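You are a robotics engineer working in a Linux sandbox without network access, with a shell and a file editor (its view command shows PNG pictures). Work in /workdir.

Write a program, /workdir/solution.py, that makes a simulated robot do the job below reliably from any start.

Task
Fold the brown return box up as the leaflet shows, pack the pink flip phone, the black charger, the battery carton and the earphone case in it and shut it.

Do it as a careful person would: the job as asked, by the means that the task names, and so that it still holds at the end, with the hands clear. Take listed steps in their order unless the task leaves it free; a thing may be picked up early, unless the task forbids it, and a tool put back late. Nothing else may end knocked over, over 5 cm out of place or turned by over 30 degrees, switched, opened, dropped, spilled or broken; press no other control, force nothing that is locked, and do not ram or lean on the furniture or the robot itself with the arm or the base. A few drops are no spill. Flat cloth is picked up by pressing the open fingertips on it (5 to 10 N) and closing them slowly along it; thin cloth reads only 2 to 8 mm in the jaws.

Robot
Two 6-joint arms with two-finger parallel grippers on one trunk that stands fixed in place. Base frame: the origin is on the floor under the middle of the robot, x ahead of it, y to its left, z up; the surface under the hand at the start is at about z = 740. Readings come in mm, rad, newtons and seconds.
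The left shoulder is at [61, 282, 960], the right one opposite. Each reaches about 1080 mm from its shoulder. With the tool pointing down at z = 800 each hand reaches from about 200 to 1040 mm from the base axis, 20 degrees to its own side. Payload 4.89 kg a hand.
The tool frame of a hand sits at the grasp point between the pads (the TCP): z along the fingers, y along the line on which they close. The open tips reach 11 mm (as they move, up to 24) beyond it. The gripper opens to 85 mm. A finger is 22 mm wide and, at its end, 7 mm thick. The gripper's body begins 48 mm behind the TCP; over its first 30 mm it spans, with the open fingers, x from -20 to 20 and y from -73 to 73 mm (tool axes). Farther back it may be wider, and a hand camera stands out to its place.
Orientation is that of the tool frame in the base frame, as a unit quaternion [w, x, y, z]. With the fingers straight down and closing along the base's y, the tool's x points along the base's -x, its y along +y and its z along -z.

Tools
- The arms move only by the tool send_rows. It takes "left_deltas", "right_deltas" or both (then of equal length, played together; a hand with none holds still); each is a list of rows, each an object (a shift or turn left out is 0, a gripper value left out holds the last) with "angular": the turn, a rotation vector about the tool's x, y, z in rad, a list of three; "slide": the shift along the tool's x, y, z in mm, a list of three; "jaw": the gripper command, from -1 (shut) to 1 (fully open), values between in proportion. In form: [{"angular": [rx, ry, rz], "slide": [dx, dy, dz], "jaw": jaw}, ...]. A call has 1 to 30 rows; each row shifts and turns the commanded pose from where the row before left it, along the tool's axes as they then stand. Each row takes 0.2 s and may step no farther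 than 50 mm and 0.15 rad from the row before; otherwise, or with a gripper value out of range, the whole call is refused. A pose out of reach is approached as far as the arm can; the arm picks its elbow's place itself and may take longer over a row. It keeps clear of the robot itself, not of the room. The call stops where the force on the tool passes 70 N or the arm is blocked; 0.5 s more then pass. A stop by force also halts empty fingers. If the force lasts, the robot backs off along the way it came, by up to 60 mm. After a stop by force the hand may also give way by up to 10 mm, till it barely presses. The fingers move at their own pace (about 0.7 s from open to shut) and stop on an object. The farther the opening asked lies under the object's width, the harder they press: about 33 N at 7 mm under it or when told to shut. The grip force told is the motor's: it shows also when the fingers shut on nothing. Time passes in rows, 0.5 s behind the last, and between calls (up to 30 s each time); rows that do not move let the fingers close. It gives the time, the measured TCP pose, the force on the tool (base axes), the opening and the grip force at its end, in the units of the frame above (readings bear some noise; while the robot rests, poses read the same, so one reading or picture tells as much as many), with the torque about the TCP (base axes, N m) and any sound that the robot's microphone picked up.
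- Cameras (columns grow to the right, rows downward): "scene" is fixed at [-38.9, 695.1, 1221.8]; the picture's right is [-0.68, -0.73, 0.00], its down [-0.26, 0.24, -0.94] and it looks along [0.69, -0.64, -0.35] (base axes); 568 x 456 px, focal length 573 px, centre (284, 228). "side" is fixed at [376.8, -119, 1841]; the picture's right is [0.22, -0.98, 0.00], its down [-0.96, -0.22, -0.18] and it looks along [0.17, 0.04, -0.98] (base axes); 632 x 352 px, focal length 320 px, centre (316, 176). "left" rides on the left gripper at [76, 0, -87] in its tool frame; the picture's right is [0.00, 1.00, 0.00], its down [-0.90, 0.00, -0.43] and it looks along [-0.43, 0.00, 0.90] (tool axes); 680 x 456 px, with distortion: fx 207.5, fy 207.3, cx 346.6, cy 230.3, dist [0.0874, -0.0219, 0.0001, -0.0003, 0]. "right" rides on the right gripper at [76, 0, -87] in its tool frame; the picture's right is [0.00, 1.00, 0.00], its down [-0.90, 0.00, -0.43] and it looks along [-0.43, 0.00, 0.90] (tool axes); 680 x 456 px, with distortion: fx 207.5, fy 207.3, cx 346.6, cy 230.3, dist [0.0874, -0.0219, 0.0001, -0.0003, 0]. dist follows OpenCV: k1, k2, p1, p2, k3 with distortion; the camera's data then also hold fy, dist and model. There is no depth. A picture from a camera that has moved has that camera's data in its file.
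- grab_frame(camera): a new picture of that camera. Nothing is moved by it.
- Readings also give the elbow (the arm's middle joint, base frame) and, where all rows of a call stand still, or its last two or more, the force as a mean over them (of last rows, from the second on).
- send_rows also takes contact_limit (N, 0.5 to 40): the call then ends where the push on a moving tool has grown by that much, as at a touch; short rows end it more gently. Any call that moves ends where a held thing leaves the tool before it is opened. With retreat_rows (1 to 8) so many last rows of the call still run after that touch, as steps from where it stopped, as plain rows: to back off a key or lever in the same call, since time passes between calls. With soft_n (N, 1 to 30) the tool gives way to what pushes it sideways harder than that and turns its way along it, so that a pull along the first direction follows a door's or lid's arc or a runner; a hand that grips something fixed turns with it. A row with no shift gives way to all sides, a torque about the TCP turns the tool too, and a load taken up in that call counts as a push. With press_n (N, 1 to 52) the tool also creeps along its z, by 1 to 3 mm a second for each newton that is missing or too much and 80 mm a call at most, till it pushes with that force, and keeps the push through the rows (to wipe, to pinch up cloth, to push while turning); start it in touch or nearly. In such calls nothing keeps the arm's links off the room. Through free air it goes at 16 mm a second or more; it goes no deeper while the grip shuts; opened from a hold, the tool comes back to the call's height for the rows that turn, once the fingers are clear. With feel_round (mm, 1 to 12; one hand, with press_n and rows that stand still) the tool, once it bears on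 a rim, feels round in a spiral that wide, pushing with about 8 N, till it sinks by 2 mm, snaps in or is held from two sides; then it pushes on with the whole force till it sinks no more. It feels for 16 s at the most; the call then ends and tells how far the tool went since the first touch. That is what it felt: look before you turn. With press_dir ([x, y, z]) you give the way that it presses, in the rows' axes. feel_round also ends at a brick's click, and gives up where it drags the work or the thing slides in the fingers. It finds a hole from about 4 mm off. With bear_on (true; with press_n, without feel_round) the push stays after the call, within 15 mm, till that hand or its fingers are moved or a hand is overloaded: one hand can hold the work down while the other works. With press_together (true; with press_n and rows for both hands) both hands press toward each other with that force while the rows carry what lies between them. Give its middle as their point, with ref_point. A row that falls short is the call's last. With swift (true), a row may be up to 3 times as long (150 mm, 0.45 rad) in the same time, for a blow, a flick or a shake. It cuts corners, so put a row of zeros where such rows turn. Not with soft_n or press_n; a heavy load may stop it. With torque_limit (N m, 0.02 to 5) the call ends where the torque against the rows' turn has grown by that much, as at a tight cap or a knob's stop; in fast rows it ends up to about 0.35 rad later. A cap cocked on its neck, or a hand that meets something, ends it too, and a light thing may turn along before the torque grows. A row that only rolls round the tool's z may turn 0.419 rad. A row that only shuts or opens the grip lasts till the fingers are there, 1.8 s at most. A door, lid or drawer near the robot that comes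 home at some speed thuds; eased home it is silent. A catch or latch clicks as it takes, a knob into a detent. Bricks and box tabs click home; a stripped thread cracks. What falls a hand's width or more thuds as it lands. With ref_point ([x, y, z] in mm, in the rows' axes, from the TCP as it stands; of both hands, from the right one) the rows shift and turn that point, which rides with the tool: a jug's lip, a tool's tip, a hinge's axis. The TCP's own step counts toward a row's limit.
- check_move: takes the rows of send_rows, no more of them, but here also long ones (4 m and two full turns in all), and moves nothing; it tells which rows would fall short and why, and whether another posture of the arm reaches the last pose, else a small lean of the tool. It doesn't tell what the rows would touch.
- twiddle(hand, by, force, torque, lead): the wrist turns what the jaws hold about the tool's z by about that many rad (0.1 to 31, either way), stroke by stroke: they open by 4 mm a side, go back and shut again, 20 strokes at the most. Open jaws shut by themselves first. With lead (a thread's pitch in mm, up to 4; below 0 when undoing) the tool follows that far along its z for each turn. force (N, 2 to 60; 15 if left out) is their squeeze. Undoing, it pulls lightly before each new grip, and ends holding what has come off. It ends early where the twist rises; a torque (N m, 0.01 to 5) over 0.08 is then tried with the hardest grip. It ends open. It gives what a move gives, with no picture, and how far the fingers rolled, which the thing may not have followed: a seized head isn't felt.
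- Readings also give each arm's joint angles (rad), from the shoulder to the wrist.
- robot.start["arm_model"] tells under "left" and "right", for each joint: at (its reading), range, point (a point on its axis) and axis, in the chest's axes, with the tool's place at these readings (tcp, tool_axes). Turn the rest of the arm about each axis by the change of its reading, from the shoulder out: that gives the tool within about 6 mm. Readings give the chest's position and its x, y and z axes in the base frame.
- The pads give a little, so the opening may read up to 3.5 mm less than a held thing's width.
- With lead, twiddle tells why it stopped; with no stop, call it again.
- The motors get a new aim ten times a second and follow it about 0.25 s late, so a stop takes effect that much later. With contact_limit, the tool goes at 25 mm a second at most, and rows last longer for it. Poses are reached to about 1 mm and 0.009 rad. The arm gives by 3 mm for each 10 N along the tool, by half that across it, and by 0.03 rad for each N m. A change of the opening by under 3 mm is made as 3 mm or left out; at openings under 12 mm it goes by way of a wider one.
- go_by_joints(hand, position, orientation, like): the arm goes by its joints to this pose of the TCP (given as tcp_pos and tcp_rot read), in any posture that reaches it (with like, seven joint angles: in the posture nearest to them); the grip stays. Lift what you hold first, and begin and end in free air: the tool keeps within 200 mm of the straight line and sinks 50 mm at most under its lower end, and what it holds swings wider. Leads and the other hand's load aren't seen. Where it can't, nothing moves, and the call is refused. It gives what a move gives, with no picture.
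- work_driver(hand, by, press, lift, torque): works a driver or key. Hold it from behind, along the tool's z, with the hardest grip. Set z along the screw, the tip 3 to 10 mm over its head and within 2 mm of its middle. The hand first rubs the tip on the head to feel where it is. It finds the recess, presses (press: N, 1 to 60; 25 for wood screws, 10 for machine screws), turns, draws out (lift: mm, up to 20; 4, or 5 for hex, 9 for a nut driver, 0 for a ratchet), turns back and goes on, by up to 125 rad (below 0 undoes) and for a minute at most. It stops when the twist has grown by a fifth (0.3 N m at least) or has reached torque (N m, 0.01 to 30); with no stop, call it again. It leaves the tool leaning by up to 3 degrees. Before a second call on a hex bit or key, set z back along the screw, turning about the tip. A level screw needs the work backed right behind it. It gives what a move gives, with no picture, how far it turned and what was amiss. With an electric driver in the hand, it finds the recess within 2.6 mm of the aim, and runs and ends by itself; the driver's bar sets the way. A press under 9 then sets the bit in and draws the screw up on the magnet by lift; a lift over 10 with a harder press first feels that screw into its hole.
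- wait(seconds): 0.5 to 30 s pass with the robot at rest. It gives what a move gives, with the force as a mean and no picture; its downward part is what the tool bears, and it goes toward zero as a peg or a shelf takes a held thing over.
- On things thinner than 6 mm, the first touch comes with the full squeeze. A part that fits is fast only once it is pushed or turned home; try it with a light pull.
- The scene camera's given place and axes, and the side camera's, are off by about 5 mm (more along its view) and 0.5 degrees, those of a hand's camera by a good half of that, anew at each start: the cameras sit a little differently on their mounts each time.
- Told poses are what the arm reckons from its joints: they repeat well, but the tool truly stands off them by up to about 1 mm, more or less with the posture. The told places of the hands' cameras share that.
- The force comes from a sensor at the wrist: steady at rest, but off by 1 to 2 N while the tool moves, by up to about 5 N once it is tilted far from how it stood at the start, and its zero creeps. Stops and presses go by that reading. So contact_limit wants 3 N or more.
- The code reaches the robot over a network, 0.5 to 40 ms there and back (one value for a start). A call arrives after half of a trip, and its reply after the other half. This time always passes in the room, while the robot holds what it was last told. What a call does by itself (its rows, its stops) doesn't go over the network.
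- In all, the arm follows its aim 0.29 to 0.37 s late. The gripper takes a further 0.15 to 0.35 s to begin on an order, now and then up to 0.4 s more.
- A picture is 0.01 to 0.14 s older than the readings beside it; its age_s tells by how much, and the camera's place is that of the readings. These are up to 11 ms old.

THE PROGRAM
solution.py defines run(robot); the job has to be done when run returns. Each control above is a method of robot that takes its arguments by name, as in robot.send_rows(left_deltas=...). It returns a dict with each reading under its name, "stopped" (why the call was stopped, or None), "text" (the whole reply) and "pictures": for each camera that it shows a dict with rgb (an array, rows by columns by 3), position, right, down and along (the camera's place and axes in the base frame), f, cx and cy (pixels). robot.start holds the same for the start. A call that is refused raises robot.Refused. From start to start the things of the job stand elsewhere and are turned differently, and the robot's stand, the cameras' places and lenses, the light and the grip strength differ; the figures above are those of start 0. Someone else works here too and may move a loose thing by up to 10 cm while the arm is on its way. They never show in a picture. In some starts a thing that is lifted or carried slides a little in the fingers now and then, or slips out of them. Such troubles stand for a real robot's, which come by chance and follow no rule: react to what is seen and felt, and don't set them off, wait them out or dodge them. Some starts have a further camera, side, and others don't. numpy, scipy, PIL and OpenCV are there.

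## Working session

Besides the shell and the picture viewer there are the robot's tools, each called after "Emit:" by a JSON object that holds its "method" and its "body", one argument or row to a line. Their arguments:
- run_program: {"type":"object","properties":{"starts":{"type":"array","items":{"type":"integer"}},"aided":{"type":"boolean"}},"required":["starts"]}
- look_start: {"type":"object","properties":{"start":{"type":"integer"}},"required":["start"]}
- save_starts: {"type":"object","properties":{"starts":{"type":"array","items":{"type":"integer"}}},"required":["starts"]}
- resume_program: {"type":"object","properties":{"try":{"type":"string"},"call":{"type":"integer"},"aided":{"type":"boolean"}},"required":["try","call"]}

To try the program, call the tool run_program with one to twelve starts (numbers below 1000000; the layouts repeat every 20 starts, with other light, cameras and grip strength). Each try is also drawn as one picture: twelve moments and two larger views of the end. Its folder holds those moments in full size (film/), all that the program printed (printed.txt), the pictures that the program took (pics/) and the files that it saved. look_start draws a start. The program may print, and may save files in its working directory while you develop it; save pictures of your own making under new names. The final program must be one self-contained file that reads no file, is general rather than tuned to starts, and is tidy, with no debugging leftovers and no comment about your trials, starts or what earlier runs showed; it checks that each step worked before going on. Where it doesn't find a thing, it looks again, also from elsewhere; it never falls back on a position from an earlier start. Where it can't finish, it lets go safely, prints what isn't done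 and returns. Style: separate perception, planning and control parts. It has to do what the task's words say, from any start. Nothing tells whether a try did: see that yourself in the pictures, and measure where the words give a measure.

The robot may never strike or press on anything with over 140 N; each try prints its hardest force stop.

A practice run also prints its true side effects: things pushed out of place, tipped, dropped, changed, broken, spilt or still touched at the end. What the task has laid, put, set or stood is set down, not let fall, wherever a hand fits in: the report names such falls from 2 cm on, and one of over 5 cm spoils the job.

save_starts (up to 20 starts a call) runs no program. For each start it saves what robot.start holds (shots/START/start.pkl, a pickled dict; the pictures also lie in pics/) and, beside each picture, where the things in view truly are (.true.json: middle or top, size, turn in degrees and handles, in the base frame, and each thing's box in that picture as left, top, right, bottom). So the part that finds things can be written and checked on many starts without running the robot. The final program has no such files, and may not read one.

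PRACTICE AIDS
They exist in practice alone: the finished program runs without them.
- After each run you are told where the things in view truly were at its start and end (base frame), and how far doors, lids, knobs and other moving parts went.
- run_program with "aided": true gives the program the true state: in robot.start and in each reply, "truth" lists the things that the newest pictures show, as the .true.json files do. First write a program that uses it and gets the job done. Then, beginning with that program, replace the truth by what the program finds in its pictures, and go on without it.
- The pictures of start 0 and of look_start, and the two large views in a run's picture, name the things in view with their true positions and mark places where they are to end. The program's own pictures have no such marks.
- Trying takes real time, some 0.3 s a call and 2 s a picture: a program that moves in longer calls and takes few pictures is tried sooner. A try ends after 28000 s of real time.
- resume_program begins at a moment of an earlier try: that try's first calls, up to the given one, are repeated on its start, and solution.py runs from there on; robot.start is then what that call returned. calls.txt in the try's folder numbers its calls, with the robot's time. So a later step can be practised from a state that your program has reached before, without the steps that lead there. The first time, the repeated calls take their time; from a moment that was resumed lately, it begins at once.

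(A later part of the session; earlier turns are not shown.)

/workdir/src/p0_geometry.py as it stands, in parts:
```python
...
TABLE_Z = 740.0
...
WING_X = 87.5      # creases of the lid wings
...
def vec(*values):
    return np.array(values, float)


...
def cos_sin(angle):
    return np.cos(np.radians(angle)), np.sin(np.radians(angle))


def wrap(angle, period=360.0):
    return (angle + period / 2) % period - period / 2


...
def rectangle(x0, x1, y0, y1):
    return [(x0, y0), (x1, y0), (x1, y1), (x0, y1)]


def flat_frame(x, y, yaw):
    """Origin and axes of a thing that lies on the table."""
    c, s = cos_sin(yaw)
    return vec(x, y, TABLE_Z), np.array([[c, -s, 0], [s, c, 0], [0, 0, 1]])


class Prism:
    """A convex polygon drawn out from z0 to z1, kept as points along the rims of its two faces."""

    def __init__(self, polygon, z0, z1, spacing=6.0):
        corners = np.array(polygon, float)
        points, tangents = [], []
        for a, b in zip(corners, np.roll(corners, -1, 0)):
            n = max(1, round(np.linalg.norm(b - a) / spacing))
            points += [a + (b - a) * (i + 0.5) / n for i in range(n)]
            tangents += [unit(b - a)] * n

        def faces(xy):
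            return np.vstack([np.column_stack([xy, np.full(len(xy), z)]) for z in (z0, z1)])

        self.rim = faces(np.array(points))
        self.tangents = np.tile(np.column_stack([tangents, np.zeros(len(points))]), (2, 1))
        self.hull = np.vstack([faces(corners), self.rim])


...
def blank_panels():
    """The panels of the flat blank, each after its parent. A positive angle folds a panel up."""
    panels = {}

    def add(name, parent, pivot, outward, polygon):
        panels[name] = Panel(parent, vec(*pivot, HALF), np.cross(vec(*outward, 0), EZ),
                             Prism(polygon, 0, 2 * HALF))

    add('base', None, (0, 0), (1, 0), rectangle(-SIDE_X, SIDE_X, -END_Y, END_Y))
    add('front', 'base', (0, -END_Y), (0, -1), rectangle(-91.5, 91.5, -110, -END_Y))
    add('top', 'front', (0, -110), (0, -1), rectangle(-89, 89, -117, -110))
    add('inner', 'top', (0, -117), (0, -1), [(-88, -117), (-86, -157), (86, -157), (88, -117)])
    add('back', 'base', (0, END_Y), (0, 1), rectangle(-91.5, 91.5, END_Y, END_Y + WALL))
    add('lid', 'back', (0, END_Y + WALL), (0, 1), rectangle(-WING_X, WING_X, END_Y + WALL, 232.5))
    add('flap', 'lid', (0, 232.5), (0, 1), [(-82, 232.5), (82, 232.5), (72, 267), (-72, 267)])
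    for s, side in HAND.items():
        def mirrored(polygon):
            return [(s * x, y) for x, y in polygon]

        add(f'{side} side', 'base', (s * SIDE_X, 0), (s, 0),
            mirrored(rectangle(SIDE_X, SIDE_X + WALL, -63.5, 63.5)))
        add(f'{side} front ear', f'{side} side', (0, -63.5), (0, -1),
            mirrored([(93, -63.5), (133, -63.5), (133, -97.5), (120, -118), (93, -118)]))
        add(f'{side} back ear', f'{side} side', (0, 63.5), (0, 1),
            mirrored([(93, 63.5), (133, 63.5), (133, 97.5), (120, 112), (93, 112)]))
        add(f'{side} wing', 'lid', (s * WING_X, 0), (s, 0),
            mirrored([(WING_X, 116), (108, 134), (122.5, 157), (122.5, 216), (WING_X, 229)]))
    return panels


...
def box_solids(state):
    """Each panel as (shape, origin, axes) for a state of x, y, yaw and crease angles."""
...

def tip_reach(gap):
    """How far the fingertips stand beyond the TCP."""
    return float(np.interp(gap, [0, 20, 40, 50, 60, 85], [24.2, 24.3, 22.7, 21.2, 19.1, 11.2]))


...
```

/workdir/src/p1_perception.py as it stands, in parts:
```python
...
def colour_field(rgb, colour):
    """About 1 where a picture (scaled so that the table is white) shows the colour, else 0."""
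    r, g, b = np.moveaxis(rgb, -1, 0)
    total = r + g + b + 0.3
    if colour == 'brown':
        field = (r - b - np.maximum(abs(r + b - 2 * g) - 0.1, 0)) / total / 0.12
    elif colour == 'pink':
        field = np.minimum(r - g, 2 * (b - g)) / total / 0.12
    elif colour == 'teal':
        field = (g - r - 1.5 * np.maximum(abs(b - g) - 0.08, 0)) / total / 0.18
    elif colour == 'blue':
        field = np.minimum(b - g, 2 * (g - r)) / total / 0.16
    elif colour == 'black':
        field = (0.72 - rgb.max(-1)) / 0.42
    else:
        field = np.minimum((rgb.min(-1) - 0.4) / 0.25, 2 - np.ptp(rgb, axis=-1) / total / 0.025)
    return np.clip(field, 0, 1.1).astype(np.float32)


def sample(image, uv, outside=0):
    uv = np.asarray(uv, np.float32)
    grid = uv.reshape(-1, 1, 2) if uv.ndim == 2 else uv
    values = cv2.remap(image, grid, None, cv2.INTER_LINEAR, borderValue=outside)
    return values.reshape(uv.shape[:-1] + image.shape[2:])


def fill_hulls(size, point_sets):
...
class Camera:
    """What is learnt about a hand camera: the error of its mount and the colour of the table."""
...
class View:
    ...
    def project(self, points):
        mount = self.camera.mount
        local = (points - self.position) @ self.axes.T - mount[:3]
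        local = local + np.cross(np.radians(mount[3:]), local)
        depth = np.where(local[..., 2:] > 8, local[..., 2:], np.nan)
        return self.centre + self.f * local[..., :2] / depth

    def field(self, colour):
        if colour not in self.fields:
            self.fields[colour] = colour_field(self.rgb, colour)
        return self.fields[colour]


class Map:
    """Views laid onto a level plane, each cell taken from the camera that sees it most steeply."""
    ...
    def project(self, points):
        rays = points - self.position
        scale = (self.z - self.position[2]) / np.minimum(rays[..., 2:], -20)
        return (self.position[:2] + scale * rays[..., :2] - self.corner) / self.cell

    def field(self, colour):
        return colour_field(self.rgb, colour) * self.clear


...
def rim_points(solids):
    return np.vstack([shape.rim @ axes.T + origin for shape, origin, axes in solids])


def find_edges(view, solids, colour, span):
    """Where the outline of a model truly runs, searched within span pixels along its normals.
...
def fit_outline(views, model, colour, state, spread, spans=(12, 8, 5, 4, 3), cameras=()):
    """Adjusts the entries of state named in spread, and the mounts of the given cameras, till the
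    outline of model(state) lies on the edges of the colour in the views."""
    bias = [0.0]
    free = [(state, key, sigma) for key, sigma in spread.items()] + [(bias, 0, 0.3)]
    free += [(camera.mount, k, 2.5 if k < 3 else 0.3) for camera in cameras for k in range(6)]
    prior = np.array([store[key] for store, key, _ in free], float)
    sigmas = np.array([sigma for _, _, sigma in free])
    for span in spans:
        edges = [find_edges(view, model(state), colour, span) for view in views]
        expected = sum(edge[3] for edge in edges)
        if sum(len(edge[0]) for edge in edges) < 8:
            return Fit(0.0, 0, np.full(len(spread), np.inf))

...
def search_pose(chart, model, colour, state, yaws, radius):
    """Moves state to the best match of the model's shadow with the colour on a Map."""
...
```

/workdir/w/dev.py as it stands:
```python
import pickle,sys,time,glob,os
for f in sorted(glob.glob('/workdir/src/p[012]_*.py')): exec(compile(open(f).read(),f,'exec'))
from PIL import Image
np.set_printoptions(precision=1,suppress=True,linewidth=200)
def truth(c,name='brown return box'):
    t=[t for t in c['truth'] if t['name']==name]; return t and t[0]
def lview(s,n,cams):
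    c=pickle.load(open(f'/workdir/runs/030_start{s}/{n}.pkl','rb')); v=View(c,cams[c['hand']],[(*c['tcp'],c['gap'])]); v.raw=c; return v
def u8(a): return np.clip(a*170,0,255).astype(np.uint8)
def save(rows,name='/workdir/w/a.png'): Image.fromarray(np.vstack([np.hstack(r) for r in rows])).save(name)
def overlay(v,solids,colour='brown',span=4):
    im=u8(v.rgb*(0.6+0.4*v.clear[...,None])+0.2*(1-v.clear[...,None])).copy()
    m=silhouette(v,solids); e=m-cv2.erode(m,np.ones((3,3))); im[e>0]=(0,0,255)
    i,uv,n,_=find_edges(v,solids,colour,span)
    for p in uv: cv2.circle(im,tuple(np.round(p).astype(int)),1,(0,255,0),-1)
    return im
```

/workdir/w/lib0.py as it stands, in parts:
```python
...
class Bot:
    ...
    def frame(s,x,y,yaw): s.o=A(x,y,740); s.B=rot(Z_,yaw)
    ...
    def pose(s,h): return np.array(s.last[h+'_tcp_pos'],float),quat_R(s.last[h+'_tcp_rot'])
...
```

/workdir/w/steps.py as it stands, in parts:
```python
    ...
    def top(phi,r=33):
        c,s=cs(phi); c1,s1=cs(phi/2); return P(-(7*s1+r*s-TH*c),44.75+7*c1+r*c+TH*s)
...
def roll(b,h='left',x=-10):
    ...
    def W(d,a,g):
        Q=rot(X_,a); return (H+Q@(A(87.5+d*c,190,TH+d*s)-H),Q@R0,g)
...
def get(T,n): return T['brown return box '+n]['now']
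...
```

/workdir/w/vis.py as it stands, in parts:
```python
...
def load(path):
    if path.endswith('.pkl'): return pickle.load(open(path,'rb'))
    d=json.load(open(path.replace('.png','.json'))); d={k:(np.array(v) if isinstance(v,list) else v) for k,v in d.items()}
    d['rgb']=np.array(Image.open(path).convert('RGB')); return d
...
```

View /workdir/w/a.png

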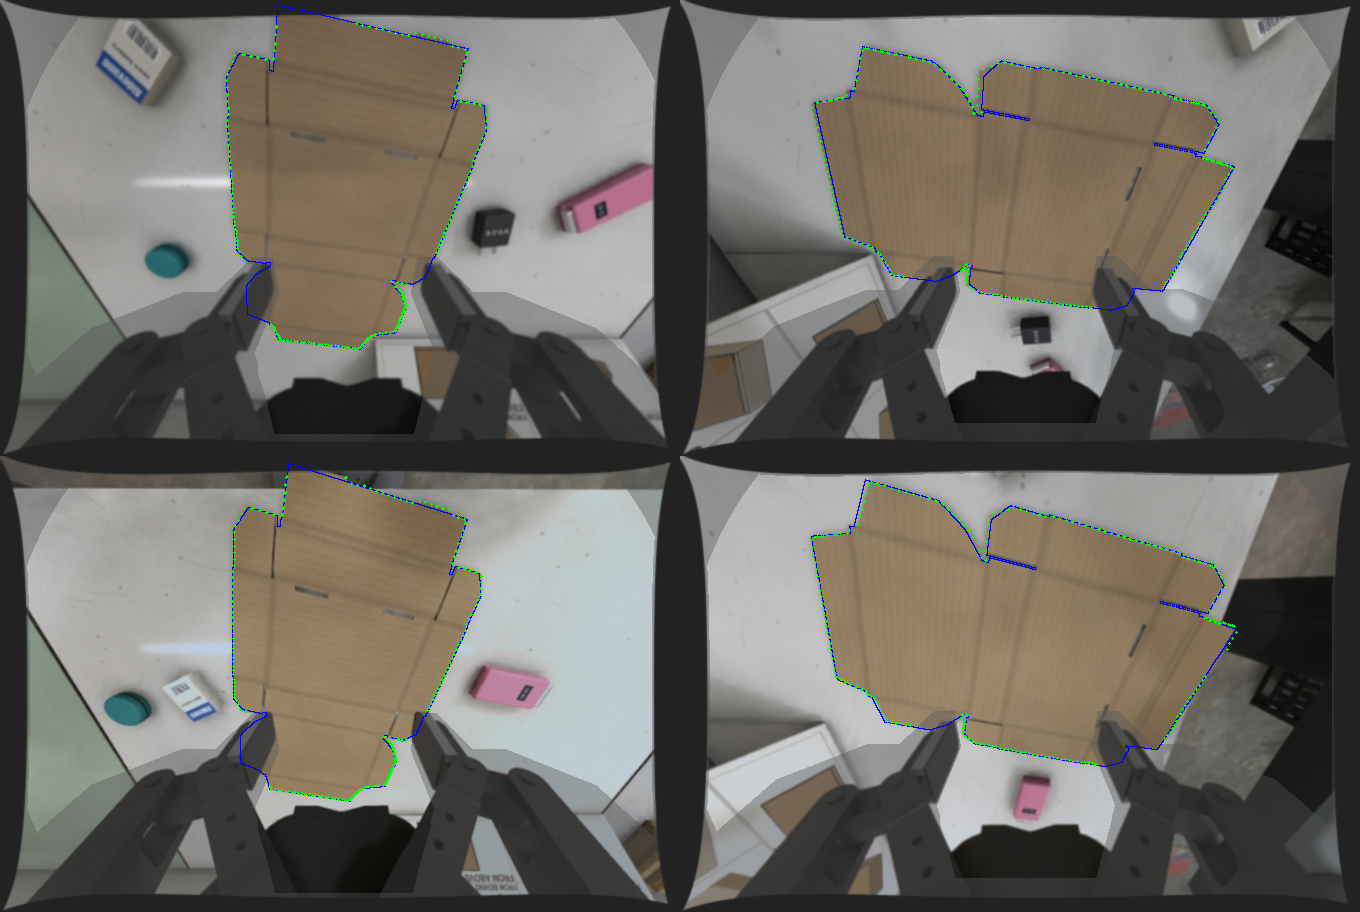

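```bash
cd /workdir; sed -i 's/2.5 if k < 3 else 0.3) for camera in cameras for k in range(6)\]/sigma) for camera in cameras\n             for k, sigma in enumerate((3, 3, 5, 0.3, 0.3, 0.3))]/' src/p1_perception.py; python3 w/t8.py >/dev/null; cat > w/t9.py <<'E'
exec(open('/workdir/w/dev.py').read())
xs=np.arange(-145,145,1/3); ys=np.arange(-170,280,1/3); X,Y=np.meshgrid(xs,ys,indexing='ij')
acc=np.zeros(X.shape+(3,)); W=np.zeros(X.shape)
res={}
for s in (8,19,14,36,41,47,52):
    st,cal=pickle.load(open(f'/workdir/w/cal{s}.pkl','rb')); cams={'left':Camera(),'right':Camera()}
    for k in cams: cams[k].mount,cams[k].white=cal[k]
    o,B=flat_frame(st['x'],st['y'],st['yaw']); P=np.dstack([X,Y,0*X+2.5])@B.T+o
    for n in ['cl0','cl1','cl2','cr0','cr1','sl0','sr0','sl1','sr1']:
        v=lview(s,n,cams); uv=np.nan_to_num(v.project(P),nan=-9); w=(sample(v.clear,uv)>.99)*np.linalg.norm(P-v.position,axis=-1)**-4
        acc+=sample(v.rgb,uv)*w[...,None]; W+=w
        sol=box_solids(st); i,f,nn,_=find_edges(v,sol,'brown',5); pts=rim_points(sol)[i]
        r=((f-v.project(pts))*nn).sum(1)*((pts-v.position)@v.axes[2])/v.f
        for p,rr in zip((pts-o)@B,r): res.setdefault((round(abs(p[0])/12)*12,round(p[1]/12)*12),[]).append(rr)
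im=u8(acc/W[...,None]*1.2).copy()
for name,p in PANELS.items():
    h=p.shape.hull[:len(p.shape.hull)-len(p.shape.rim)]; h=h[:len(h)//2]
    cv2.polylines(im,[np.round(np.c_[(h[:,1]+170)*3,(h[:,0]+145)*3]).astype(np.int32)],True,(0,0,255))
save([[im]])
print(' '.join(f'{k}:{np.median(v):.1f}' for k,v in sorted(res.items(),key=lambda a:a[0][::-1]) if len(v)>25))
E
python3 w/t9.py
```

```text
(0, -156):-0.7 (12, -156):-0.7 (24, -156):-0.7 (36, -156):1.9 (48, -156):2.2 (60, -156):1.9 (72, -156):-0.8 (84, -156):-0.5 (84, -144):-0.1 (84, -132):0.2 (84, -120):0.3 (96, -120):-0.1 (108, -120):0.0 (120, -120):0.7 (120, -108):1.3 (132, -108):0.7 (132, -96):-0.2 (132, -84):-0.5 (132, -72):-0.6 (132, -60):-0.3 (132, -48):-0.1 (132, -36):-0.1 (132, -24):-0.1 (132, -12):-0.1 (132, 0):-0.1 (132, 12):-0.2 (132, 24):-0.2 (132, 36):-0.2 (132, 48):-0.2 (132, 60):-0.3 (132, 72):-0.5 (132, 84):-0.6 (132, 96):-0.8 (84, 108):0.4 (96, 108):2.4 (108, 108):2.7 (120, 108):2.7 (132, 108):1.0 (84, 120):0.0 (96, 120):2.3 (96, 132):2.5 (108, 132):1.6 (108, 144):1.3 (120, 144):1.1 (120, 156):0.0 (120, 168):-0.7 (120, 180):-0.7 (120, 192):-0.7 (120, 204):-0.7 (108, 216):-2.0 (120, 216):-1.6 (84, 228):0.8 (96, 228):-1.6 (108, 228):-1.9 (84, 240):0.5 (72, 252):-0.0 (0, 264):1.2 (12, 264):1.2 (24, 264):1.3 (36, 264):1.3 (48, 264):1.2 (60, 264):1.3 (72, 264):-0.3
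```

View /workdir/w/a.png

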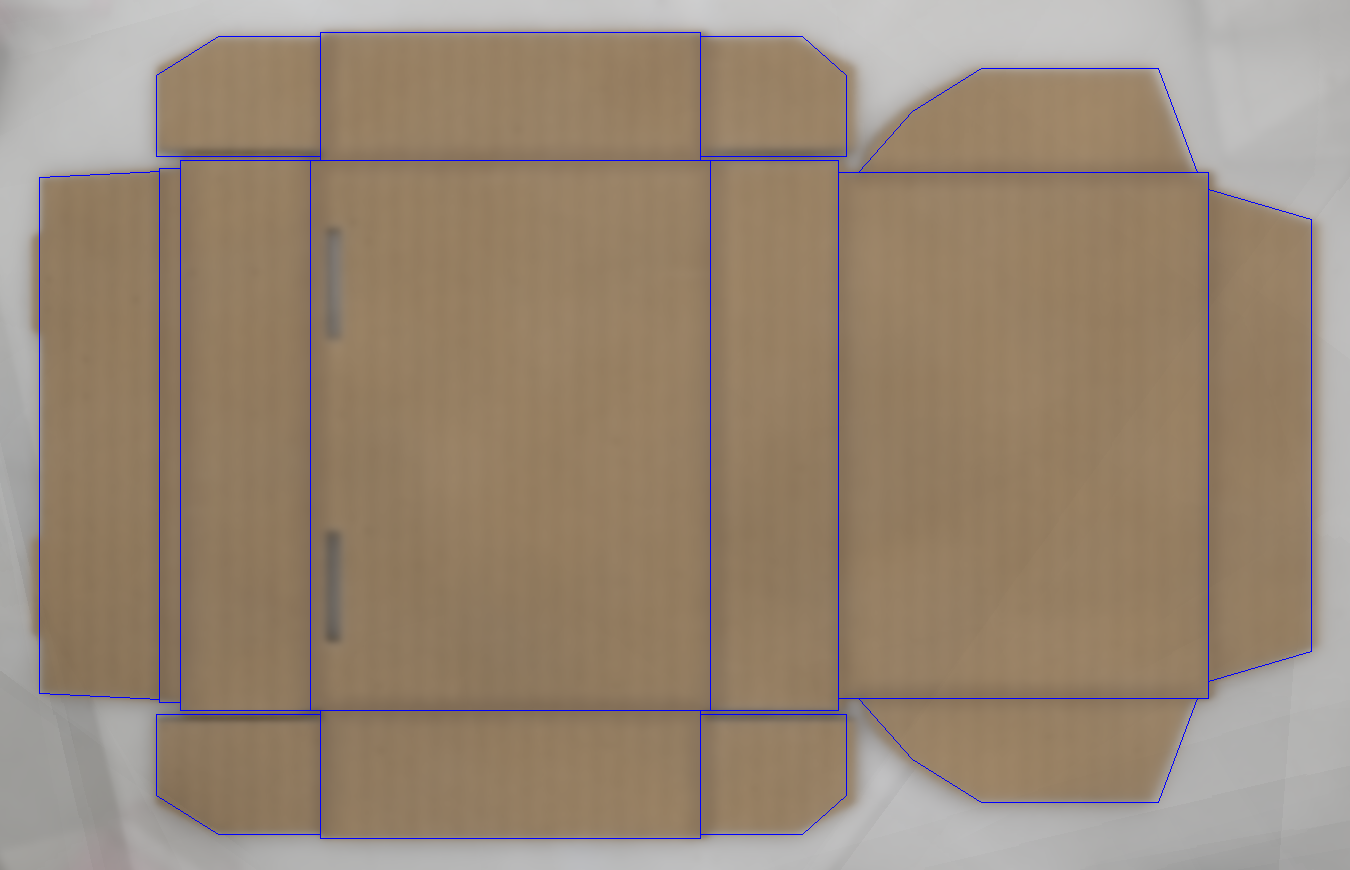

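```bash
cd /workdir; python3 - <<'E'
s=open('src/p0_geometry.py').read()
s=s.replace("mirrored([(93, -63.5), (133, -63.5), (133, -97.5), (120, -118), (93, -118)]))","mirrored([(93, -63.5), (132.7, -63.5), (132.7, -101), (120.5, -119), (93, -119)]))")
s=s.replace("mirrored([(93, 63.5), (133, 63.5), (133, 97.5), (120, 112), (93, 112)]))","mirrored([(93, 63.5), (132.7, 63.5), (132.7, 97), (121.5, 113.7), (93, 113.7)]))")
s=s.replace("mirrored([(WING_X, 116), (108, 134), (122.5, 157), (122.5, 216), (WING_X, 229)]))","""mirrored([(WING_X, 112), (109, 132), (122.2, 154), (122.2, 213.5), (WING_X, 226.5)]))
        add(f'{side} tab', 'inner', (0, -157), (0, -1), mirrored(rectangle(35, 68, -160, -157)))""")
open('src/p0_geometry.py','w').write(s)
E
python3 w/t8.py | grep -A1 calib; python3 w/t9.py
cat > w/t10.py <<'E'
exec(open('/workdir/w/dev.py').read())
rows=[];row=[]
for s in (8,19,14,36,41,47,52):
    cams={'left':Camera(),'right':Camera()}
    S=[lview(s,n,cams) for n in('sl1','sr1','sl0','sr0')]
    M=Map(S,(650,0),vec(420,660),3.0)
    im=u8(M.rgb).transpose(1,0,2)[::-1,::-1]
    row.append(im)
    if len(row)==3: rows.append(row); row=[]
w=[u8(np.dstack([M.field('white')]*3)*1.3).transpose(1,0,2)[::-1,::-1],u8(np.dstack([M.field('black'),M.field('brown'),M.field('blue')])*1.3).transpose(1,0,2)[::-1,::-1]]
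rows.append(row+w)
save(rows)
E
python3 w/t10.py
```

```text
  calib [-0.8 -0.2  0.2] Fit(support=0.9851541682527598, count=2588, error=array([0.1, 0.1, 0.1])) [-0.8  2.8 -3.9 -0.  -0.1 -0. ] [-6.7  1.8  6.2 -0.  -0.1 -0. ] 0.1
    [-1.5 -0.3  0.2] 0.99 [-0.5 -0.3  0.2] 0.98 [-1.3 -0.   0.3] 0.99 [-0.8  0.2  0.2] 1.00 [-0.5 -0.2  0.1] 0.96
--
  calib [-1.3 -0.2  0.2] Fit(support=0.9778135048231511, count=3041, error=array([0.1, 0.1, 0.1])) [0.1 1.4 3.  0.1 0.2 0.1] [-0.2 -2.5 -5.4  0.  -0.1  0.2] 0.1
    [-1.7 -0.6  0.3] 0.99 [-1.  -0.5  0.2] 0.98 [-1.1 -0.1  0.3] 0.99 [-1.4  0.4  0.2] 0.99 [-0.6 -0.4  0.3] 0.97 [-1.8 -0.3  0.2] 0.99
--
  calib [ 0.5  0.7 -0.4] Fit(support=0.8980058842759071, count=2747, error=array([0.1, 0.1, 0.1])) [ 0.9  0.6  2.   0.2 -0.2 -0.2] [ 0.4 -0.1 -8.  -0.2  0.2  0.1] 0.1
    [-0.1  0.7 -0.4] 0.96 [ 0.4  0.5 -0.4] 0.93 [-0.   0.8 -0.4] 0.95 [ 0.6  0.6 -0.4] 0.96 [ 0.8  0.8 -0.4] 0.87 [ 0.5  0.6 -0.5] 0.90
--
  calib [-0.5  0.5  0.1] Fit(support=0.9764105833598979, count=3063, error=array([0.1, 0.1, 0.1])) [-2.2  2.5 -3.5 -0.1 -0.1 -0.1] [-0.4 -0.2  6.8 -0.1  0.2  0.1] 0.1
    [-0.4  0.2  0.1] 0.99 [-0.2  0.3  0. ] 0.97 [-0.9  0.5  0.1] 0.98 [-0.7  0.8  0.2] 0.99 [-0.4  0.9  0.2] 0.95 [-0.7  0.7  0.1] 0.99
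--
  calib [-0.1  0.7  0.1] Fit(support=0.98342175066313, count=2966, error=array([0.1, 0.1, 0.1])) [-0.8 -0.4  1.5 -0.3 -0.1 -0.1] [ 3.2 -2.   3.8  0.3  0.1 -0. ] 0.1
    [-0.2  0.6  0.1] 0.99 [0.1 0.6 0.1] 0.98 [-0.1  0.6  0.1] 0.98 [-0.3  1.2  0.2] 0.99 [0.4 0.8 0.1] 0.95 [-0.7  0.8  0.1] 0.99
--
  calib [-0.4  0.3 -0.1] Fit(support=0.9490403706154864, count=2868, error=array([0.1, 0.1, 0.1])) [ 0.8  5.2 -6.5 -0.  -0.1 -0.1] [-1.5 -1.6 -3.6  0.   0.  -0.2] 0.1
    [-0.5  0.3 -0.1] 0.99 [-0.   0.4 -0.2] 0.91 [ 0.   0.4 -0.1] 0.95 [-0.7  0.4 -0.1] 0.98 [-0.1  0.3 -0.1] 0.91 [-0.6  0.1 -0.2] 0.91
--
  calib [-0.  -0.7 -0.1] Fit(support=0.9826867585764668, count=3065, error=array([0.1, 0.1, 0.1])) [-1.7  0.8  0.7  0.1  0.3 -0.1] [-2.6  0.6  1.9  0.1  0.2  0.2] 0.1
    [ 0.1 -0.8 -0.1] 0.98 [ 0.2 -0.8 -0.1] 0.98 [ 0.3 -1.  -0.1] 0.99 [-0.2 -0.5 -0.1] 0.99 [ 0.2 -0.3 -0.2] 0.96 [-0.5 -0.6 -0.2] 0.99
(0, -156):-0.1 (12, -156):-0.2 (24, -156):-0.2 (36, -156):0.2 (48, -156):-0.2 (60, -156):-0.3 (72, -156):-0.3 (84, -156):-0.3 (84, -144):-0.2 (84, -132):0.1 (84, -120):0.2 (96, -120):-0.4 (108, -120):-0.4 (120, -120):0.2 (120, -108):0.4 (132, -108):-0.6 (132, -96):-0.4 (132, -84):-0.4 (132, -72):-0.5 (132, -60):-0.5 (132, -48):-0.4 (132, -36):-0.3 (132, -24):-0.3 (132, -12):-0.3 (132, 0):-0.3 (132, 12):-0.4 (132, 24):-0.4 (132, 36):-0.4 (132, 48):-0.5 (132, 60):-0.6 (132, 72):-0.5 (132, 84):-0.5 (132, 96):-1.1 (96, 108):0.1 (108, 108):0.2 (120, 108):0.1 (132, 108):-0.5 (96, 120):0.6 (108, 120):0.9 (108, 132):0.1 (108, 144):-0.0 (120, 144):-0.3 (120, 156):-0.7 (120, 168):-0.5 (120, 180):-0.6 (120, 192):-0.6 (120, 204):-0.5 (96, 216):-0.5 (108, 216):-0.7 (120, 216):-0.9 (84, 228):0.3 (96, 228):-0.4 (84, 240):-0.0 (72, 252):-0.6 (0, 264):0.3 (12, 264):0.3 (24, 264):0.4 (36, 264):0.4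 (48, 264):0.4 (60, 264):0.4 (72, 264):-0.9
```

View /workdir/w/a.png

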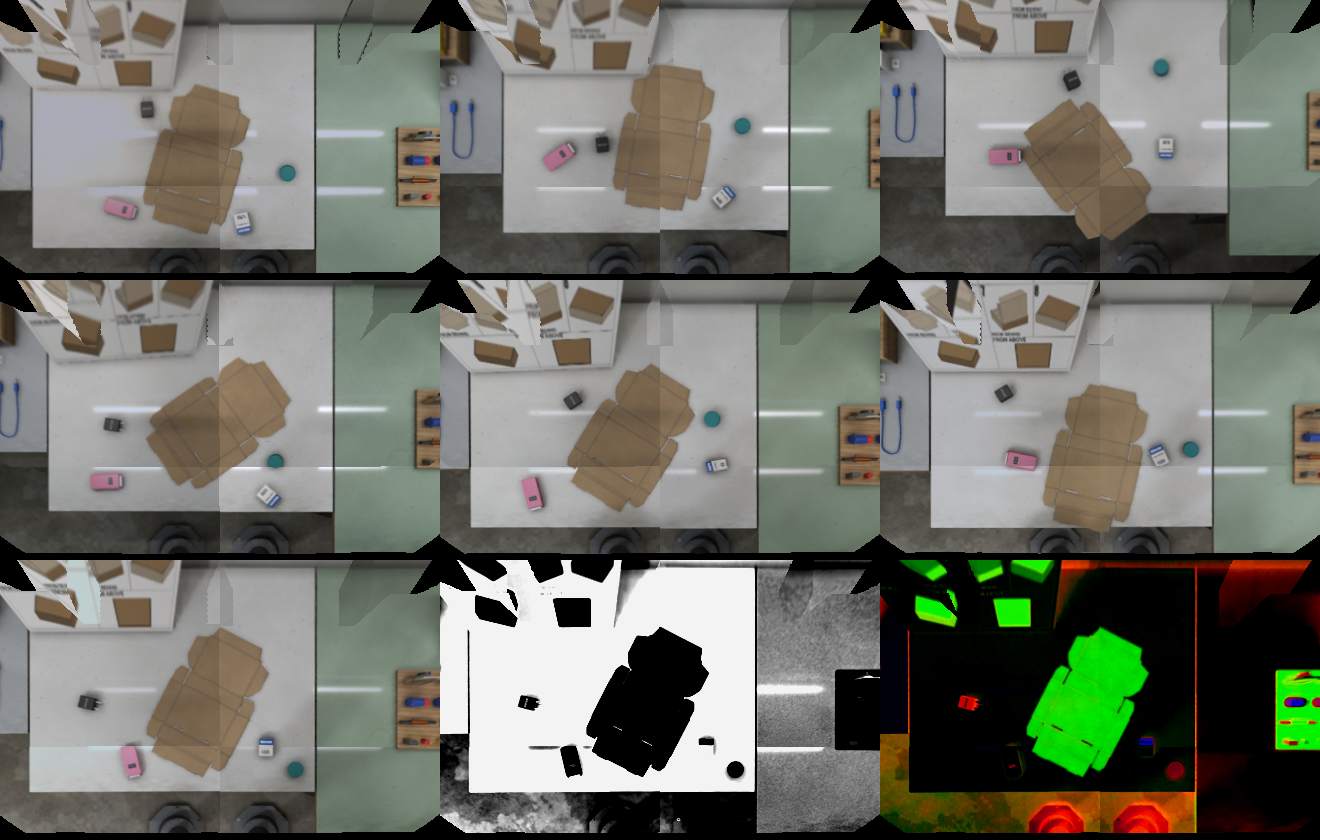

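```bash
cd /workdir; python3 - <<'E'
s=open('src/p0_geometry.py').read()
s=s.replace('''def tip_reach(gap):''','''class Thing(namedtuple('Thing', 'name colour size patch marks')):
    """A thing to pack: its size, the patch of colour by which it is known, and dark marks
    (x, y, z, half width, half length) that tell its two ends apart."""

    def solids(self, state):
        return [(self.patch, *flat_frame(state['x'], state['y'], state['yaw'], state.get('z', 0)))]

    def footprint(self, state):
        width, length, _ = self.size
        return placed(rectangle(-width / 2, width / 2, -length / 2, length / 2), state)


PHONE = Thing('pink flip phone', 'pink', (44, 93, 18),
              Prism([(-22, -43.5), (-19, -46.5), (19, -46.5), (22, -43.5), (22, 42), (-22, 42)], 1, 17.5, 3),
              [(0, 17, 18, 9, 4)])
CHARGER = Thing('black charger', 'black', (36, 60, 22), Prism(rectangle(-18, 18, -14, 30), 1, 21.5, 2),
                [(-9.5, -23, 11, 1.5, 5), (9.5, -23, 11, 1.5, 5)])
BATTERY = Thing('battery carton', 'blue', (40, 58, 17), Prism(rectangle(-20, 20, 12, 29), 16.8, 17, 1.5),
                [(0, -18, 17, 11, 4)])
CASE = Thing('earphone case', 'teal', (46, 46, 20),
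             Prism([22.7 * vec(*cos_sin(a)) for a in range(0, 360, 10)], 2, 18.5, 4), [])
THINGS = (PHONE, CHARGER, BATTERY, CASE)


def tip_reach(gap):''')
s=s.replace('''def flat_frame(x, y, yaw):
    """Origin and axes of a thing that lies on the table."""
    c, s = cos_sin(yaw)
    return vec(x, y, TABLE_Z), np.array([[c, -s, 0], [s, c, 0], [0, 0, 1]])
''','''def flat_frame(x, y, yaw, z=0.0):
    """Origin and axes of a thing that lies level, z above the table."""
    c, s = cos_sin(yaw)
    return vec(x, y, TABLE_Z + z), np.array([[c, -s, 0], [s, c, 0], [0, 0, 1]])


def placed(points, state):
    """Points (x, y) of a thing's own frame in the base frame."""
    origin, axes = flat_frame(state['x'], state['y'], state['yaw'])
    return np.array(points, float) @ axes[:2, :2].T + origin[:2]
''')
open('src/p0_geometry.py','w').write(s)
s=open('src/p1_perception.py').read()
s=s.replace('''    elif colour == 'black':
        field = (0.72 - rgb.max(-1)) / 0.42
    else:
        field = np.minimum((rgb.min(-1) - 0.4) / 0.25, 2 - np.ptp(rgb, axis=-1) / total / 0.025)
''','''    else:
        field = (0.72 - rgb.max(-1)) / 0.42
''')
s=s.replace('''    def field(self, colour):
        if colour not in self.fields:''','''    def keep_to(self, table):
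        """Masks out all that is not seen against the table's top."""
        outline = np.array(rectangle(table.front + 3, table.front + 600, table.right + 8, table.left - 8))
        grid = np.linspace(np.linspace(outline[0], outline[1], 40), np.linspace(outline[3], outline[2], 40), 40)
        points = np.column_stack([grid.reshape(-1, 2), np.full(1600, TABLE_Z)])
        self.clear *= fill_hulls(self.size, [self.project(points)])

    def field(self, colour):
        if colour not in self.fields:''')
s+='''

Table = namedtuple('Table', 'front right left')


def find_table(views):
    """The front and side edges of the table under the survey views."""
    chart = Map(views, (620, 0), vec(400, 720), 3.0)
    xs, ys = chart.xy[0, :, 0], chart.xy[:, 0, 1]
    red, green, blue = np.moveaxis(chart.rgb, -1, 0)
    value = np.where(chart.clear > 0, chart.rgb.max(-1), np.nan)
    middle = np.nan_to_num(value[abs(ys) < 280], nan=0.3)
    step = np.convolve(np.median(middle, 0), np.repeat([1.0, -1.0], 5), 'same')
    front = xs[10:130][np.argmax(step[10:130])] - 1.5
    band = (xs > front + 10) & (xs < front + 400)
    foreign = ((value < 0.5) | (green - np.maximum(red, blue) > 0.08) | np.isnan(value))[:, band].mean(1) > 0.3
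    return Table(front, ys[foreign & (ys < 0)].max(initial=ys[0]), ys[foreign & (ys > 0)].min(initial=ys[-1]))


def find_blank(views, table):
    """The pose of the flat blank, or None."""
    state = dict(x=table.front + 200, y=(table.left + table.right) / 2, yaw=0.0)
    chart = Map(views, (state['x'], state['y']), 400, 4.0)
    search_pose(chart, box_solids, 'brown', state, np.arange(-180, 180, 4.0), 300)
    fit = fit_outline(views, box_solids, 'brown', state, dict(x=20, y=20, yaw=10))
    return state if fit.support > 0.45 and fit.count > 100 else None


def mark_contrast(views, thing, state):
    """How much the thing's marks stand out from what lies on both sides of them."""
    origin, axes = flat_frame(state['x'], state['y'], state['yaw'], state.get('z', 0))
    contrasts = []
    for x, y, z, half_width, half_length in thing.marks:
        across = np.linspace(-1, 1, 9)
        columns = np.concatenate([x + across * half_width, [x - half_width - 3.5, x + half_width + 3.5]])
        grid = np.stack(np.meshgrid(columns, y + across * half_length, [z]), -1)[:, :, 0] @ axes.T + origin
        best = 0.0
        for view in views:
            uv = np.nan_to_num(view.project(grid), nan=-9)
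            if sample(view.clear, uv).min() > 0.99:
                shade = sample(view.rgb, uv).mean((0, 2))
                best = max(best, abs(shade[:-2] / shade[-2:].mean() - 1).mean())
        contrasts.append(best)
    return min(contrasts)


def find_thing(views, thing, centre, half_size, z=0.0):
    """The pose of a thing that lies within half_size of centre, or None."""
    state = dict(x=centre[0], y=centre[1], yaw=0.0, z=z)
    chart = Map(views, centre, half_size, 2.0, z + thing.size[2])
    chart.position = vec(*centre[:2], 1e6)
    yaws = np.arange(0, 180, 10.0) if thing.marks else [0.0]
    score = search_pose(chart, thing.solids, thing.colour, state, yaws, np.max(half_size))
    if score < 0.05:
        return None
    spread = dict(x=10, y=10, yaw=20) if thing.marks else dict(x=10, y=10)
    fit = fit_outline(views, thing.solids, thing.colour, state, spread, spans=(6, 5, 4, 3))
    if fit.support < 0.5:
        return None
    if thing.marks:
        middle = (thing.patch.hull.min(0) + thing.patch.hull.max(0))[:2] / 2
        x, y = placed(2 * middle, state)
        flipped = dict(state, x=x, y=y, yaw=wrap(state['yaw'] + 180))
        state = max(state, flipped, key=lambda pose: mark_contrast(views, thing, pose))
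    state['dbg'] = (score, fit.support, thing.marks and mark_contrast(views, thing, state), thing.marks and min(mark_contrast(views, thing, flipped), mark_contrast(views, thing, dict(flipped, x=placed(2*middle,flipped)[0], y=placed(2*middle,flipped)[1], yaw=flipped['yaw']+180))))
    return state
'''
open('src/p1_perception.py','w').write(s)
E
cat > w/t11.py <<'E'
exec(open('/workdir/w/dev.py').read())
np.set_printoptions(precision=2)
for s in (8,19,14,36,41,47,52):
    cams={'left':Camera(),'right':Camera()}
    S=[lview(s,n,cams) for n in('sl1','sr1','sl0','sr0')]
    T=find_table(S)
    for v in S: v.keep_to(T)
    st=find_blank(S,T); print(s,T,st and vec(*st.values()))
    _,cal=pickle.load(open(f'/workdir/w/cal{s}.pkl','rb'))
    for k in cams: cams[k].mount=cal[k][0]
    for th in THINGS:
        t=[x for x in (truth(v.raw,th.name) for v in S) if x][0]; tr=vec(*t['centre'][:2],t['yaw'])
        def d(p): return None if p is None else f"{np.round(vec(p['x']-tr[0],p['y']-tr[1],wrap(p['yaw']-tr[2]) if th.marks else 0),1)} {vec(*[x or 0 for x in p['dbg']])}"
        t0=time.time(); p=find_thing(S,th,(T.front+230,(T.left+T.right)/2),vec(230,(T.left-T.right)/2)); o=[d(p),'%.1fs'%(time.time()-t0)]
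        for k in (0,):
            v=lview(s,'i'+th.name[:3]+str(k),cams); v.keep_to(T); o.append(d(find_thing([v],th,tr[:2]+20,150)))
        print('  ',th.name[:3],*o)
E
python3 w/t11.py
```

```text
8 Table(front=np.float64(323.5), right=np.float64(-285.0), left=np.float64(564.0)) [ 538.92   77.34 -105.6 ]
   pin [-1.3 -1.7  0.6] [0.14 0.83 0.35 0.01] 0.2s [0.8 3.1 0.4] [0.32 0.82 0.58 0.09]
   bla [ 0.3 -0.7 -0.1] [0.31 0.93 0.09 0.04] 0.2s [ 0.1 -0.1  0.7] [0.58 0.8  0.03 0.  ]
   bat None 0.2s None
   ear [0.9 0.1 0. ] [0.8 0.9 0.  0. ] 0.1s [ 0.4 -0.5  0. ] [0.72 0.96 0.   0.  ]
19 Table(front=np.float64(371.5), right=np.float64(-390.0), left=np.float64(471.0)) [598.12  -8.34 -99.81]
   pin [-0.8  1.3  0.1] [0.45 0.83 0.48 0.01] 0.2s [-1.8  3.  -0. ] [0.56 0.82 0.59 0.02]
   bla [-0.  -0.1 -0.5] [0.79 0.83 0.16 0.04] 0.2s [ 0.  -0.2 -0.3] [0.76 0.56 0.08 0.01]
   bat None 0.1s [-0.1  0.3  0.3] [0.16 1.   0.31 0.01]
   ear [-1.2  0.1  0. ] [0.75 0.93 0.   0.  ] 0.1s [-0.7 -0.7  0. ] [0.79 1.   0.   0.  ]
14 Table(front=np.float64(422.5), right=np.float64(-387.0), left=np.float64(465.0)) [594.85  64.63 126.77]
   pin [ 0.1 -0.7  0. ] [0.5  0.81 0.32 0.01] 0.1s [-0.3 -0.3  0.2] [0.6  0.87 0.47 0.03]
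   bla [-1.5  0.2 -0.2] [0.88 0.95 0.15 0.03] 0.2s [-0.8  0.6  0.1] [0.69 0.8  0.08 0.01]
   bat None 0.1s [0.6 0.1 0.3] [0.12 0.95 0.29 0.01]
   ear [-0.9 -0.1  0. ] [0.75 1.   0.   0.  ] 0.1s [-0.  -0.1  0. ] [0.74 1.   0.   0.  ]
36 Table(front=np.float64(374.5), right=np.float64(-342.0), left=np.float64(516.0)) [ 611.87   44.18 -144.84]
   pin [-1.4 -1.5  0. ] [0.39 0.83 0.36 0.01] 0.1s [-0.7 -0.7  0. ] [0.54 0.85 0.45 0.08]
   bla [-0.6 -1.3  0.6] [0.36 0.79 1.08 0.02] 0.2s [ 0.4 -0.   0.1] [0.76 0.52 0.04 0.01]
   bat None 0.2s [-0.1 -0.3  0.5] [0.25 1.   0.32 0.  ]
   ear [-0.3 -0.2  0. ] [0.86 0.98 0.   0.  ] 0.1s [-0.8 -0.4  0. ] [0.76 1.   0.   0.  ]
41 Table(front=np.float64(326.5), right=np.float64(-294.0), left=np.float64(570.0)) [ 550.72  109.03 -121.94]
   pin [ 0.3  0.8 -0.9] [0.51 0.88 0.33 0.  ] 0.2s [-1.4  0.8 -0.2] [0.51 0.83 0.46 0.01]
   bla [-0.6  0.8 -0.8] [0.54 0.89 0.12 0.01] 0.2s [-0.8  1.1 -0.2] [0.63 0.82 0.05 0.01]
   bat None 0.1s [ 0.4  0.5 -0. ] [0.11 0.99 0.3  0.03]
   ear [-0.   1.2  0. ] [0.74 0.99 0.   0.  ] 0.1s [-0.5  1.1  0. ] [0.78 1.   0.   0.  ]
47 Table(front=np.float64(326.5), right=np.float64(-339.0), left=np.float64(507.0)) [ 483.35   20.29 -102.96]
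   pin [-0.9 -0.1  0.2] [0.47 0.83 0.37 0.01] 0.2s [-0.   1.5  0.4] [0.51 0.89 0.45 0.03]
   bla [-0.3 -0.6 -0.6] [0.52 0.88 0.14 0.01] 0.2s [-0.1  0.4 -0.3] [0.68 0.85 0.03 0.01]
   bat [ 0.2  0.4 -0.6] [0.07 0.89 0.3  0.01] 0.2s [-0.6  0.3 -0.5] [0.11 0.96 0.31 0.  ]
   ear [ 0.9 -0.   0. ] [0.8 1.  0.  0. ] 0.1s [-0.6 -0.   0. ] [0.77 1.   0.   0.  ]
52 Table(front=np.float64(374.5), right=np.float64(-288.0), left=np.float64(573.0)) [ 595.4    56.46 -116.97]
   pin [ 0.1 -0.6  0.2] [0.54 0.78 0.39 0.  ] 0.2s [-0.2 -0.2  0.3] [0.59 0.83 0.44 0.01]
   bla [ 0.3 -2.5 -0. ] [0.6  0.86 0.42 0.03] 0.2s [ 0.3 -0.6 -0.1] [0.69 0.62 0.1  0.03]
   bat [ 0.6 -0.5 -0.3] [0.23 0.7  0.32 0.01] 0.2s [-0.5 -0.5  0. ] [0.24 1.   0.34 0.01]
   ear [-0.5  0.3  0. ] [0.73 0.98 0.   0.  ] 0.1s [-0.7  0.   0. ] [0.78 1.   0.   0.  ]
```

```bash
cd /workdir; python3 - <<'E'
s=open('src/p0_geometry.py').read()
s=s.replace('''    """A convex polygon drawn out from z0 to z1, kept as points along the rims of its two faces."""

    def __init__(self, polygon, z0, z1, spacing=6.0):
        corners = np.array(polygon, float)
        points, tangents = [], []
        for a, b in zip(corners, np.roll(corners, -1, 0)):
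''','''    """A convex polygon drawn out from z0 to z1, kept as points along the rims of its two faces.
    Unless it is closed, its last side has no rim points."""

    def __init__(self, polygon, z0, z1, spacing=6.0, closed=True):
        corners = np.array(polygon, float)
        points, tangents = [], []
        for a, b in zip(corners, np.roll(corners, -1, 0) if closed else corners[1:]):
''')
s=s.replace("Prism([(-22, -43.5), (-19, -46.5), (19, -46.5), (22, -43.5), (22, 42), (-22, 42)], 1, 17.5, 3)","Prism([(-22, 43), (-22, -43.5), (-19, -46.5), (19, -46.5), (22, -43.5), (22, 43)], 1, 17.5, 3, False)")
s=s.replace("[(-9.5, -23, 11, 1.5, 5), (9.5, -23, 11, 1.5, 5)]","[(-9.7, -24, 11, 2, 4), (9.7, -24, 11, 2, 4)]")
open('src/p0_geometry.py','w').write(s)
s=open('src/p1_perception.py').read()
s=s.replace("2 * (g - r)) / total / 0.16","2 * (g - r)) / total / 0.1")
a=s.index('def mark_contrast'); 
s=s[:a]+'''def mark_contrast(view, thing, state):
    """How much the faintest of the thing's marks stands out, if it lies in this pose."""
    origin, axes = flat_frame(state['x'], state['y'], state['yaw'], state['z'])
    contrasts = []
    for x, y, z, half_width, half_length in thing.marks:
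        across = np.linspace(-half_width - 4, half_width + 4, 25)
        grid = np.stack(np.meshgrid(x + across, y + np.linspace(-half_length, half_length, 9), [z]), -1)
        uv = np.nan_to_num(view.project(grid[:, :, 0] @ axes.T + origin), nan=-9)
        if sample(view.clear, uv).min() < 0.99:
            return None
        shade = sample(view.rgb, uv).mean((0, 2))
        contrasts.append((shade - np.polyval(np.polyfit(across, shade, 1), across)).std())
    return min(contrasts)


def find_thing(views, thing, centre, half_size, z=0.0):
    """The pose of a thing that lies z above the table within half_size of centre, or None."""
    state = dict(x=centre[0], y=centre[1], yaw=0.0, z=z)
    chart = Map(views, centre, half_size, 2.0, z + thing.size[2])
    chart.position = vec(*centre[:2], 1e6)
    yaws = np.arange(0, 180, 10.0) if thing.marks else [0.0]
    score = search_pose(chart, thing.solids, thing.colour, state, yaws, np.max(half_size))
    if score < 0.05:
        return None
    spread = dict(x=10, y=10, yaw=20) if thing.marks else dict(x=10, y=10)
    fit_outline(views, thing.solids, thing.colour, state, spread, spans=(6, 5, 4))
    pairs = []
    if thing.marks:
        x, y = placed((thing.patch.hull.min(0) + thing.patch.hull.max(0))[:2], state)
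        flipped = dict(state, x=x, y=y, yaw=wrap(state['yaw'] + 180))
        pairs = [[mark_contrast(view, thing, pose) for pose in (state, flipped)] for view in views]
        if sum(b - a for a, b in (pair for pair in pairs if None not in pair)) > 0:
            state = flipped
    fit = fit_outline(views, thing.solids, thing.colour, state, spread, spans=(6, 4, 3))
    state['dbg'] = (score, fit.support, *sorted(np.sum([p for p in pairs if None not in p] or [[0,0]], 0)))
    return state if fit.support > 0.45 else None
'''
open('src/p1_perception.py','w').write(s)
E
sed -i 's/for k in (0,):/for k in (0,1):/; s/np.set_printoptions(precision=2)/np.set_printoptions(precision=3)/' w/t11.py; python3 w/t11.py | grep -v ear | sed -E 's/ +/ /g; s/0\.([0-9])/.\1/g'
```

```text
8 Table(front=np.float64(323.5), right=np.float64(-285.0), left=np.float64(564.0)) [ 538.915 77.34 -105.596]
 pin [-1.3 -1.7 .7] [.125 .929 .002 .06 ] .2s [-.2 -.4 .5] [.31 .941 .029 .076] [-.6 -1.5 2.3] [.268 .627 .01 .062]
 bla [ .3 -.7 -.1] [.308 .924 .013 .073] .2s [ .1 -.1 .7] [.582 .796 .002 .014] [-.7 .3 .5] [.905 .512 .001 .022]
 bat [-.5 -.9 -.2] [.367 .993 .006 .205] .2s [ .7 .3 -.7] [.471 1. 0. 0. ] None
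19 Table(front=np.float64(371.5), right=np.float64(-39.0), left=np.float64(471.0)) [598.116 -8.343 -99.806]
 pin [ .4 -.2 .1] [.438 .957 .004 .312] .2s [.3 0. 0. ] [.554 .971 .007 .139] [ 0. 1.1 -1.6] [.617 .581 .022 .117]
 bla [ 0. -.1 -.4] [.791 .84 .015 .111] .2s [ 0. -.2 -.3] [.762 .557 .002 .024] [-1.9 .7 .8] [.828 .635 .005 .027]
 bat [-.7 -.1 .6] [.508 .963 .004 .242] .2s [-.1 .2 .3] [.444 1. .002 .142] [-.3 -.3 .4] [.407 1. .005 .12 ]
14 Table(front=np.float64(422.5), right=np.float64(-387.0), left=np.float64(465.0)) [594.849 64.631 126.772]
 pin [ .1 -.9 .1] [.504 .922 .007 .334] .2s [-.3 -.4 .3] [.599 .971 .009 .142] [ .7 -.5 .5] [.638 .581 .026 .115]
 bla [-1.5 .2 -.1] [.878 .948 .006 .092] .2s [-.8 .6 .2] [.688 .8 .002 .034] None
 bat [-.1 .3 .7] [.506 .99 .011 .429] .2s [.6 .1 .5] [.489 1. .004 .124] [ .4 -0. .1] [.351 1. .004 .115]
36 Table(front=np.float64(374.5), right=np.float64(-342.0), left=np.float64(516.0)) [ 611.872 44.177 -144.842]
 pin [-1.3 -1.5 -0. ] [.366 .939 .001 .088] .2s [-.7 -.8 0. ] [.537 .971 .021 .125] [ 1.6 -1.1 .1] [.425 .581 .006 .079]
 bla [-.6 -1.2 .8] [.356 .802 .008 .113] .2s [ .4 0. -.1] [.759 .536 .007 .02 ] None
 bat [-.7 -.4 .6] [.517 .997 0. 0. ] .2s [-.2 -.2 .4] [.519 1. 0. 0. ] [-.1 -.1 .7] [.449 1. 0. 0. ]
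41 Table(front=np.float64(326.5), right=np.float64(-294.0), left=np.float64(57.0)) [ 55.715 109.025 -121.944]
 pin [-1.5 -.3 -1.4] [.496 .64 .001 .086] .2s [-1.4 .8 -.2] [.5 .962 .003 .106] [-2.8 .6 -.2] [.487 .98 .002 .066]
 bla [-.5 .8 -.8] [.542 .888 .009 .096] .2s [-.8 1.1 -.2] [.631 .824 .006 .033] None
 bat [.9 1.2 .3] [.439 .863 .06 .382] .2s [ .2 .5 -.1] [.394 1. .014 .138] [-.2 .9 .1] [.362 1. .01 .123]
47 Table(front=np.float64(326.5), right=np.float64(-339.0), left=np.float64(507.0)) [ 483.353 2.289 -102.961]
 pin [-.8 .8 .2] [.452 .853 .007 .326] .2s [-0. 1.5 .3] [.502 .971 .008 .17 ] [.7 1.7 .3] [.537 .573 .017 .137]
 bla [-.3 -.6 -.6] [.522 .895 .007 .085] .2s [-.1 .4 -.3] [.682 .853 .005 .019] [-.5 -.1 .3] [.861 .783 .004 .023]
 bat [ .2 .2 -.2] [.529 .99 .015 .455] .2s [-.5 .1 -.3] [.42 1. .003 .148] [-1. .1 -.3] [.409 1. .008 .145]
52 Table(front=np.float64(374.5), right=np.float64(-288.0), left=np.float64(573.0)) [ 595.4 56.456 -116.969]
 pin [-.2 -.6 .4] [.537 .885 .004 .208] .2s [-.2 -.2 .3] [.578 .962 .002 .115] [-.8 -.4 .5] [.582 .98 .001 .099]
 bla [ .3 -2.5 -.1] [.603 .854 .02 .166] .2s [ .2 -.6 -.2] [.693 .621 .013 .036] [-.6 -.6 .2] [.85 .532 .002 .071]
 bat [ .5 -.5 -.2] [.573 .966 .007 .347] .2s [-.5 -.4 -.2] [.577 1. .004 .154] [-.8 -.4 .1] [.476 1. .007 .137]
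```

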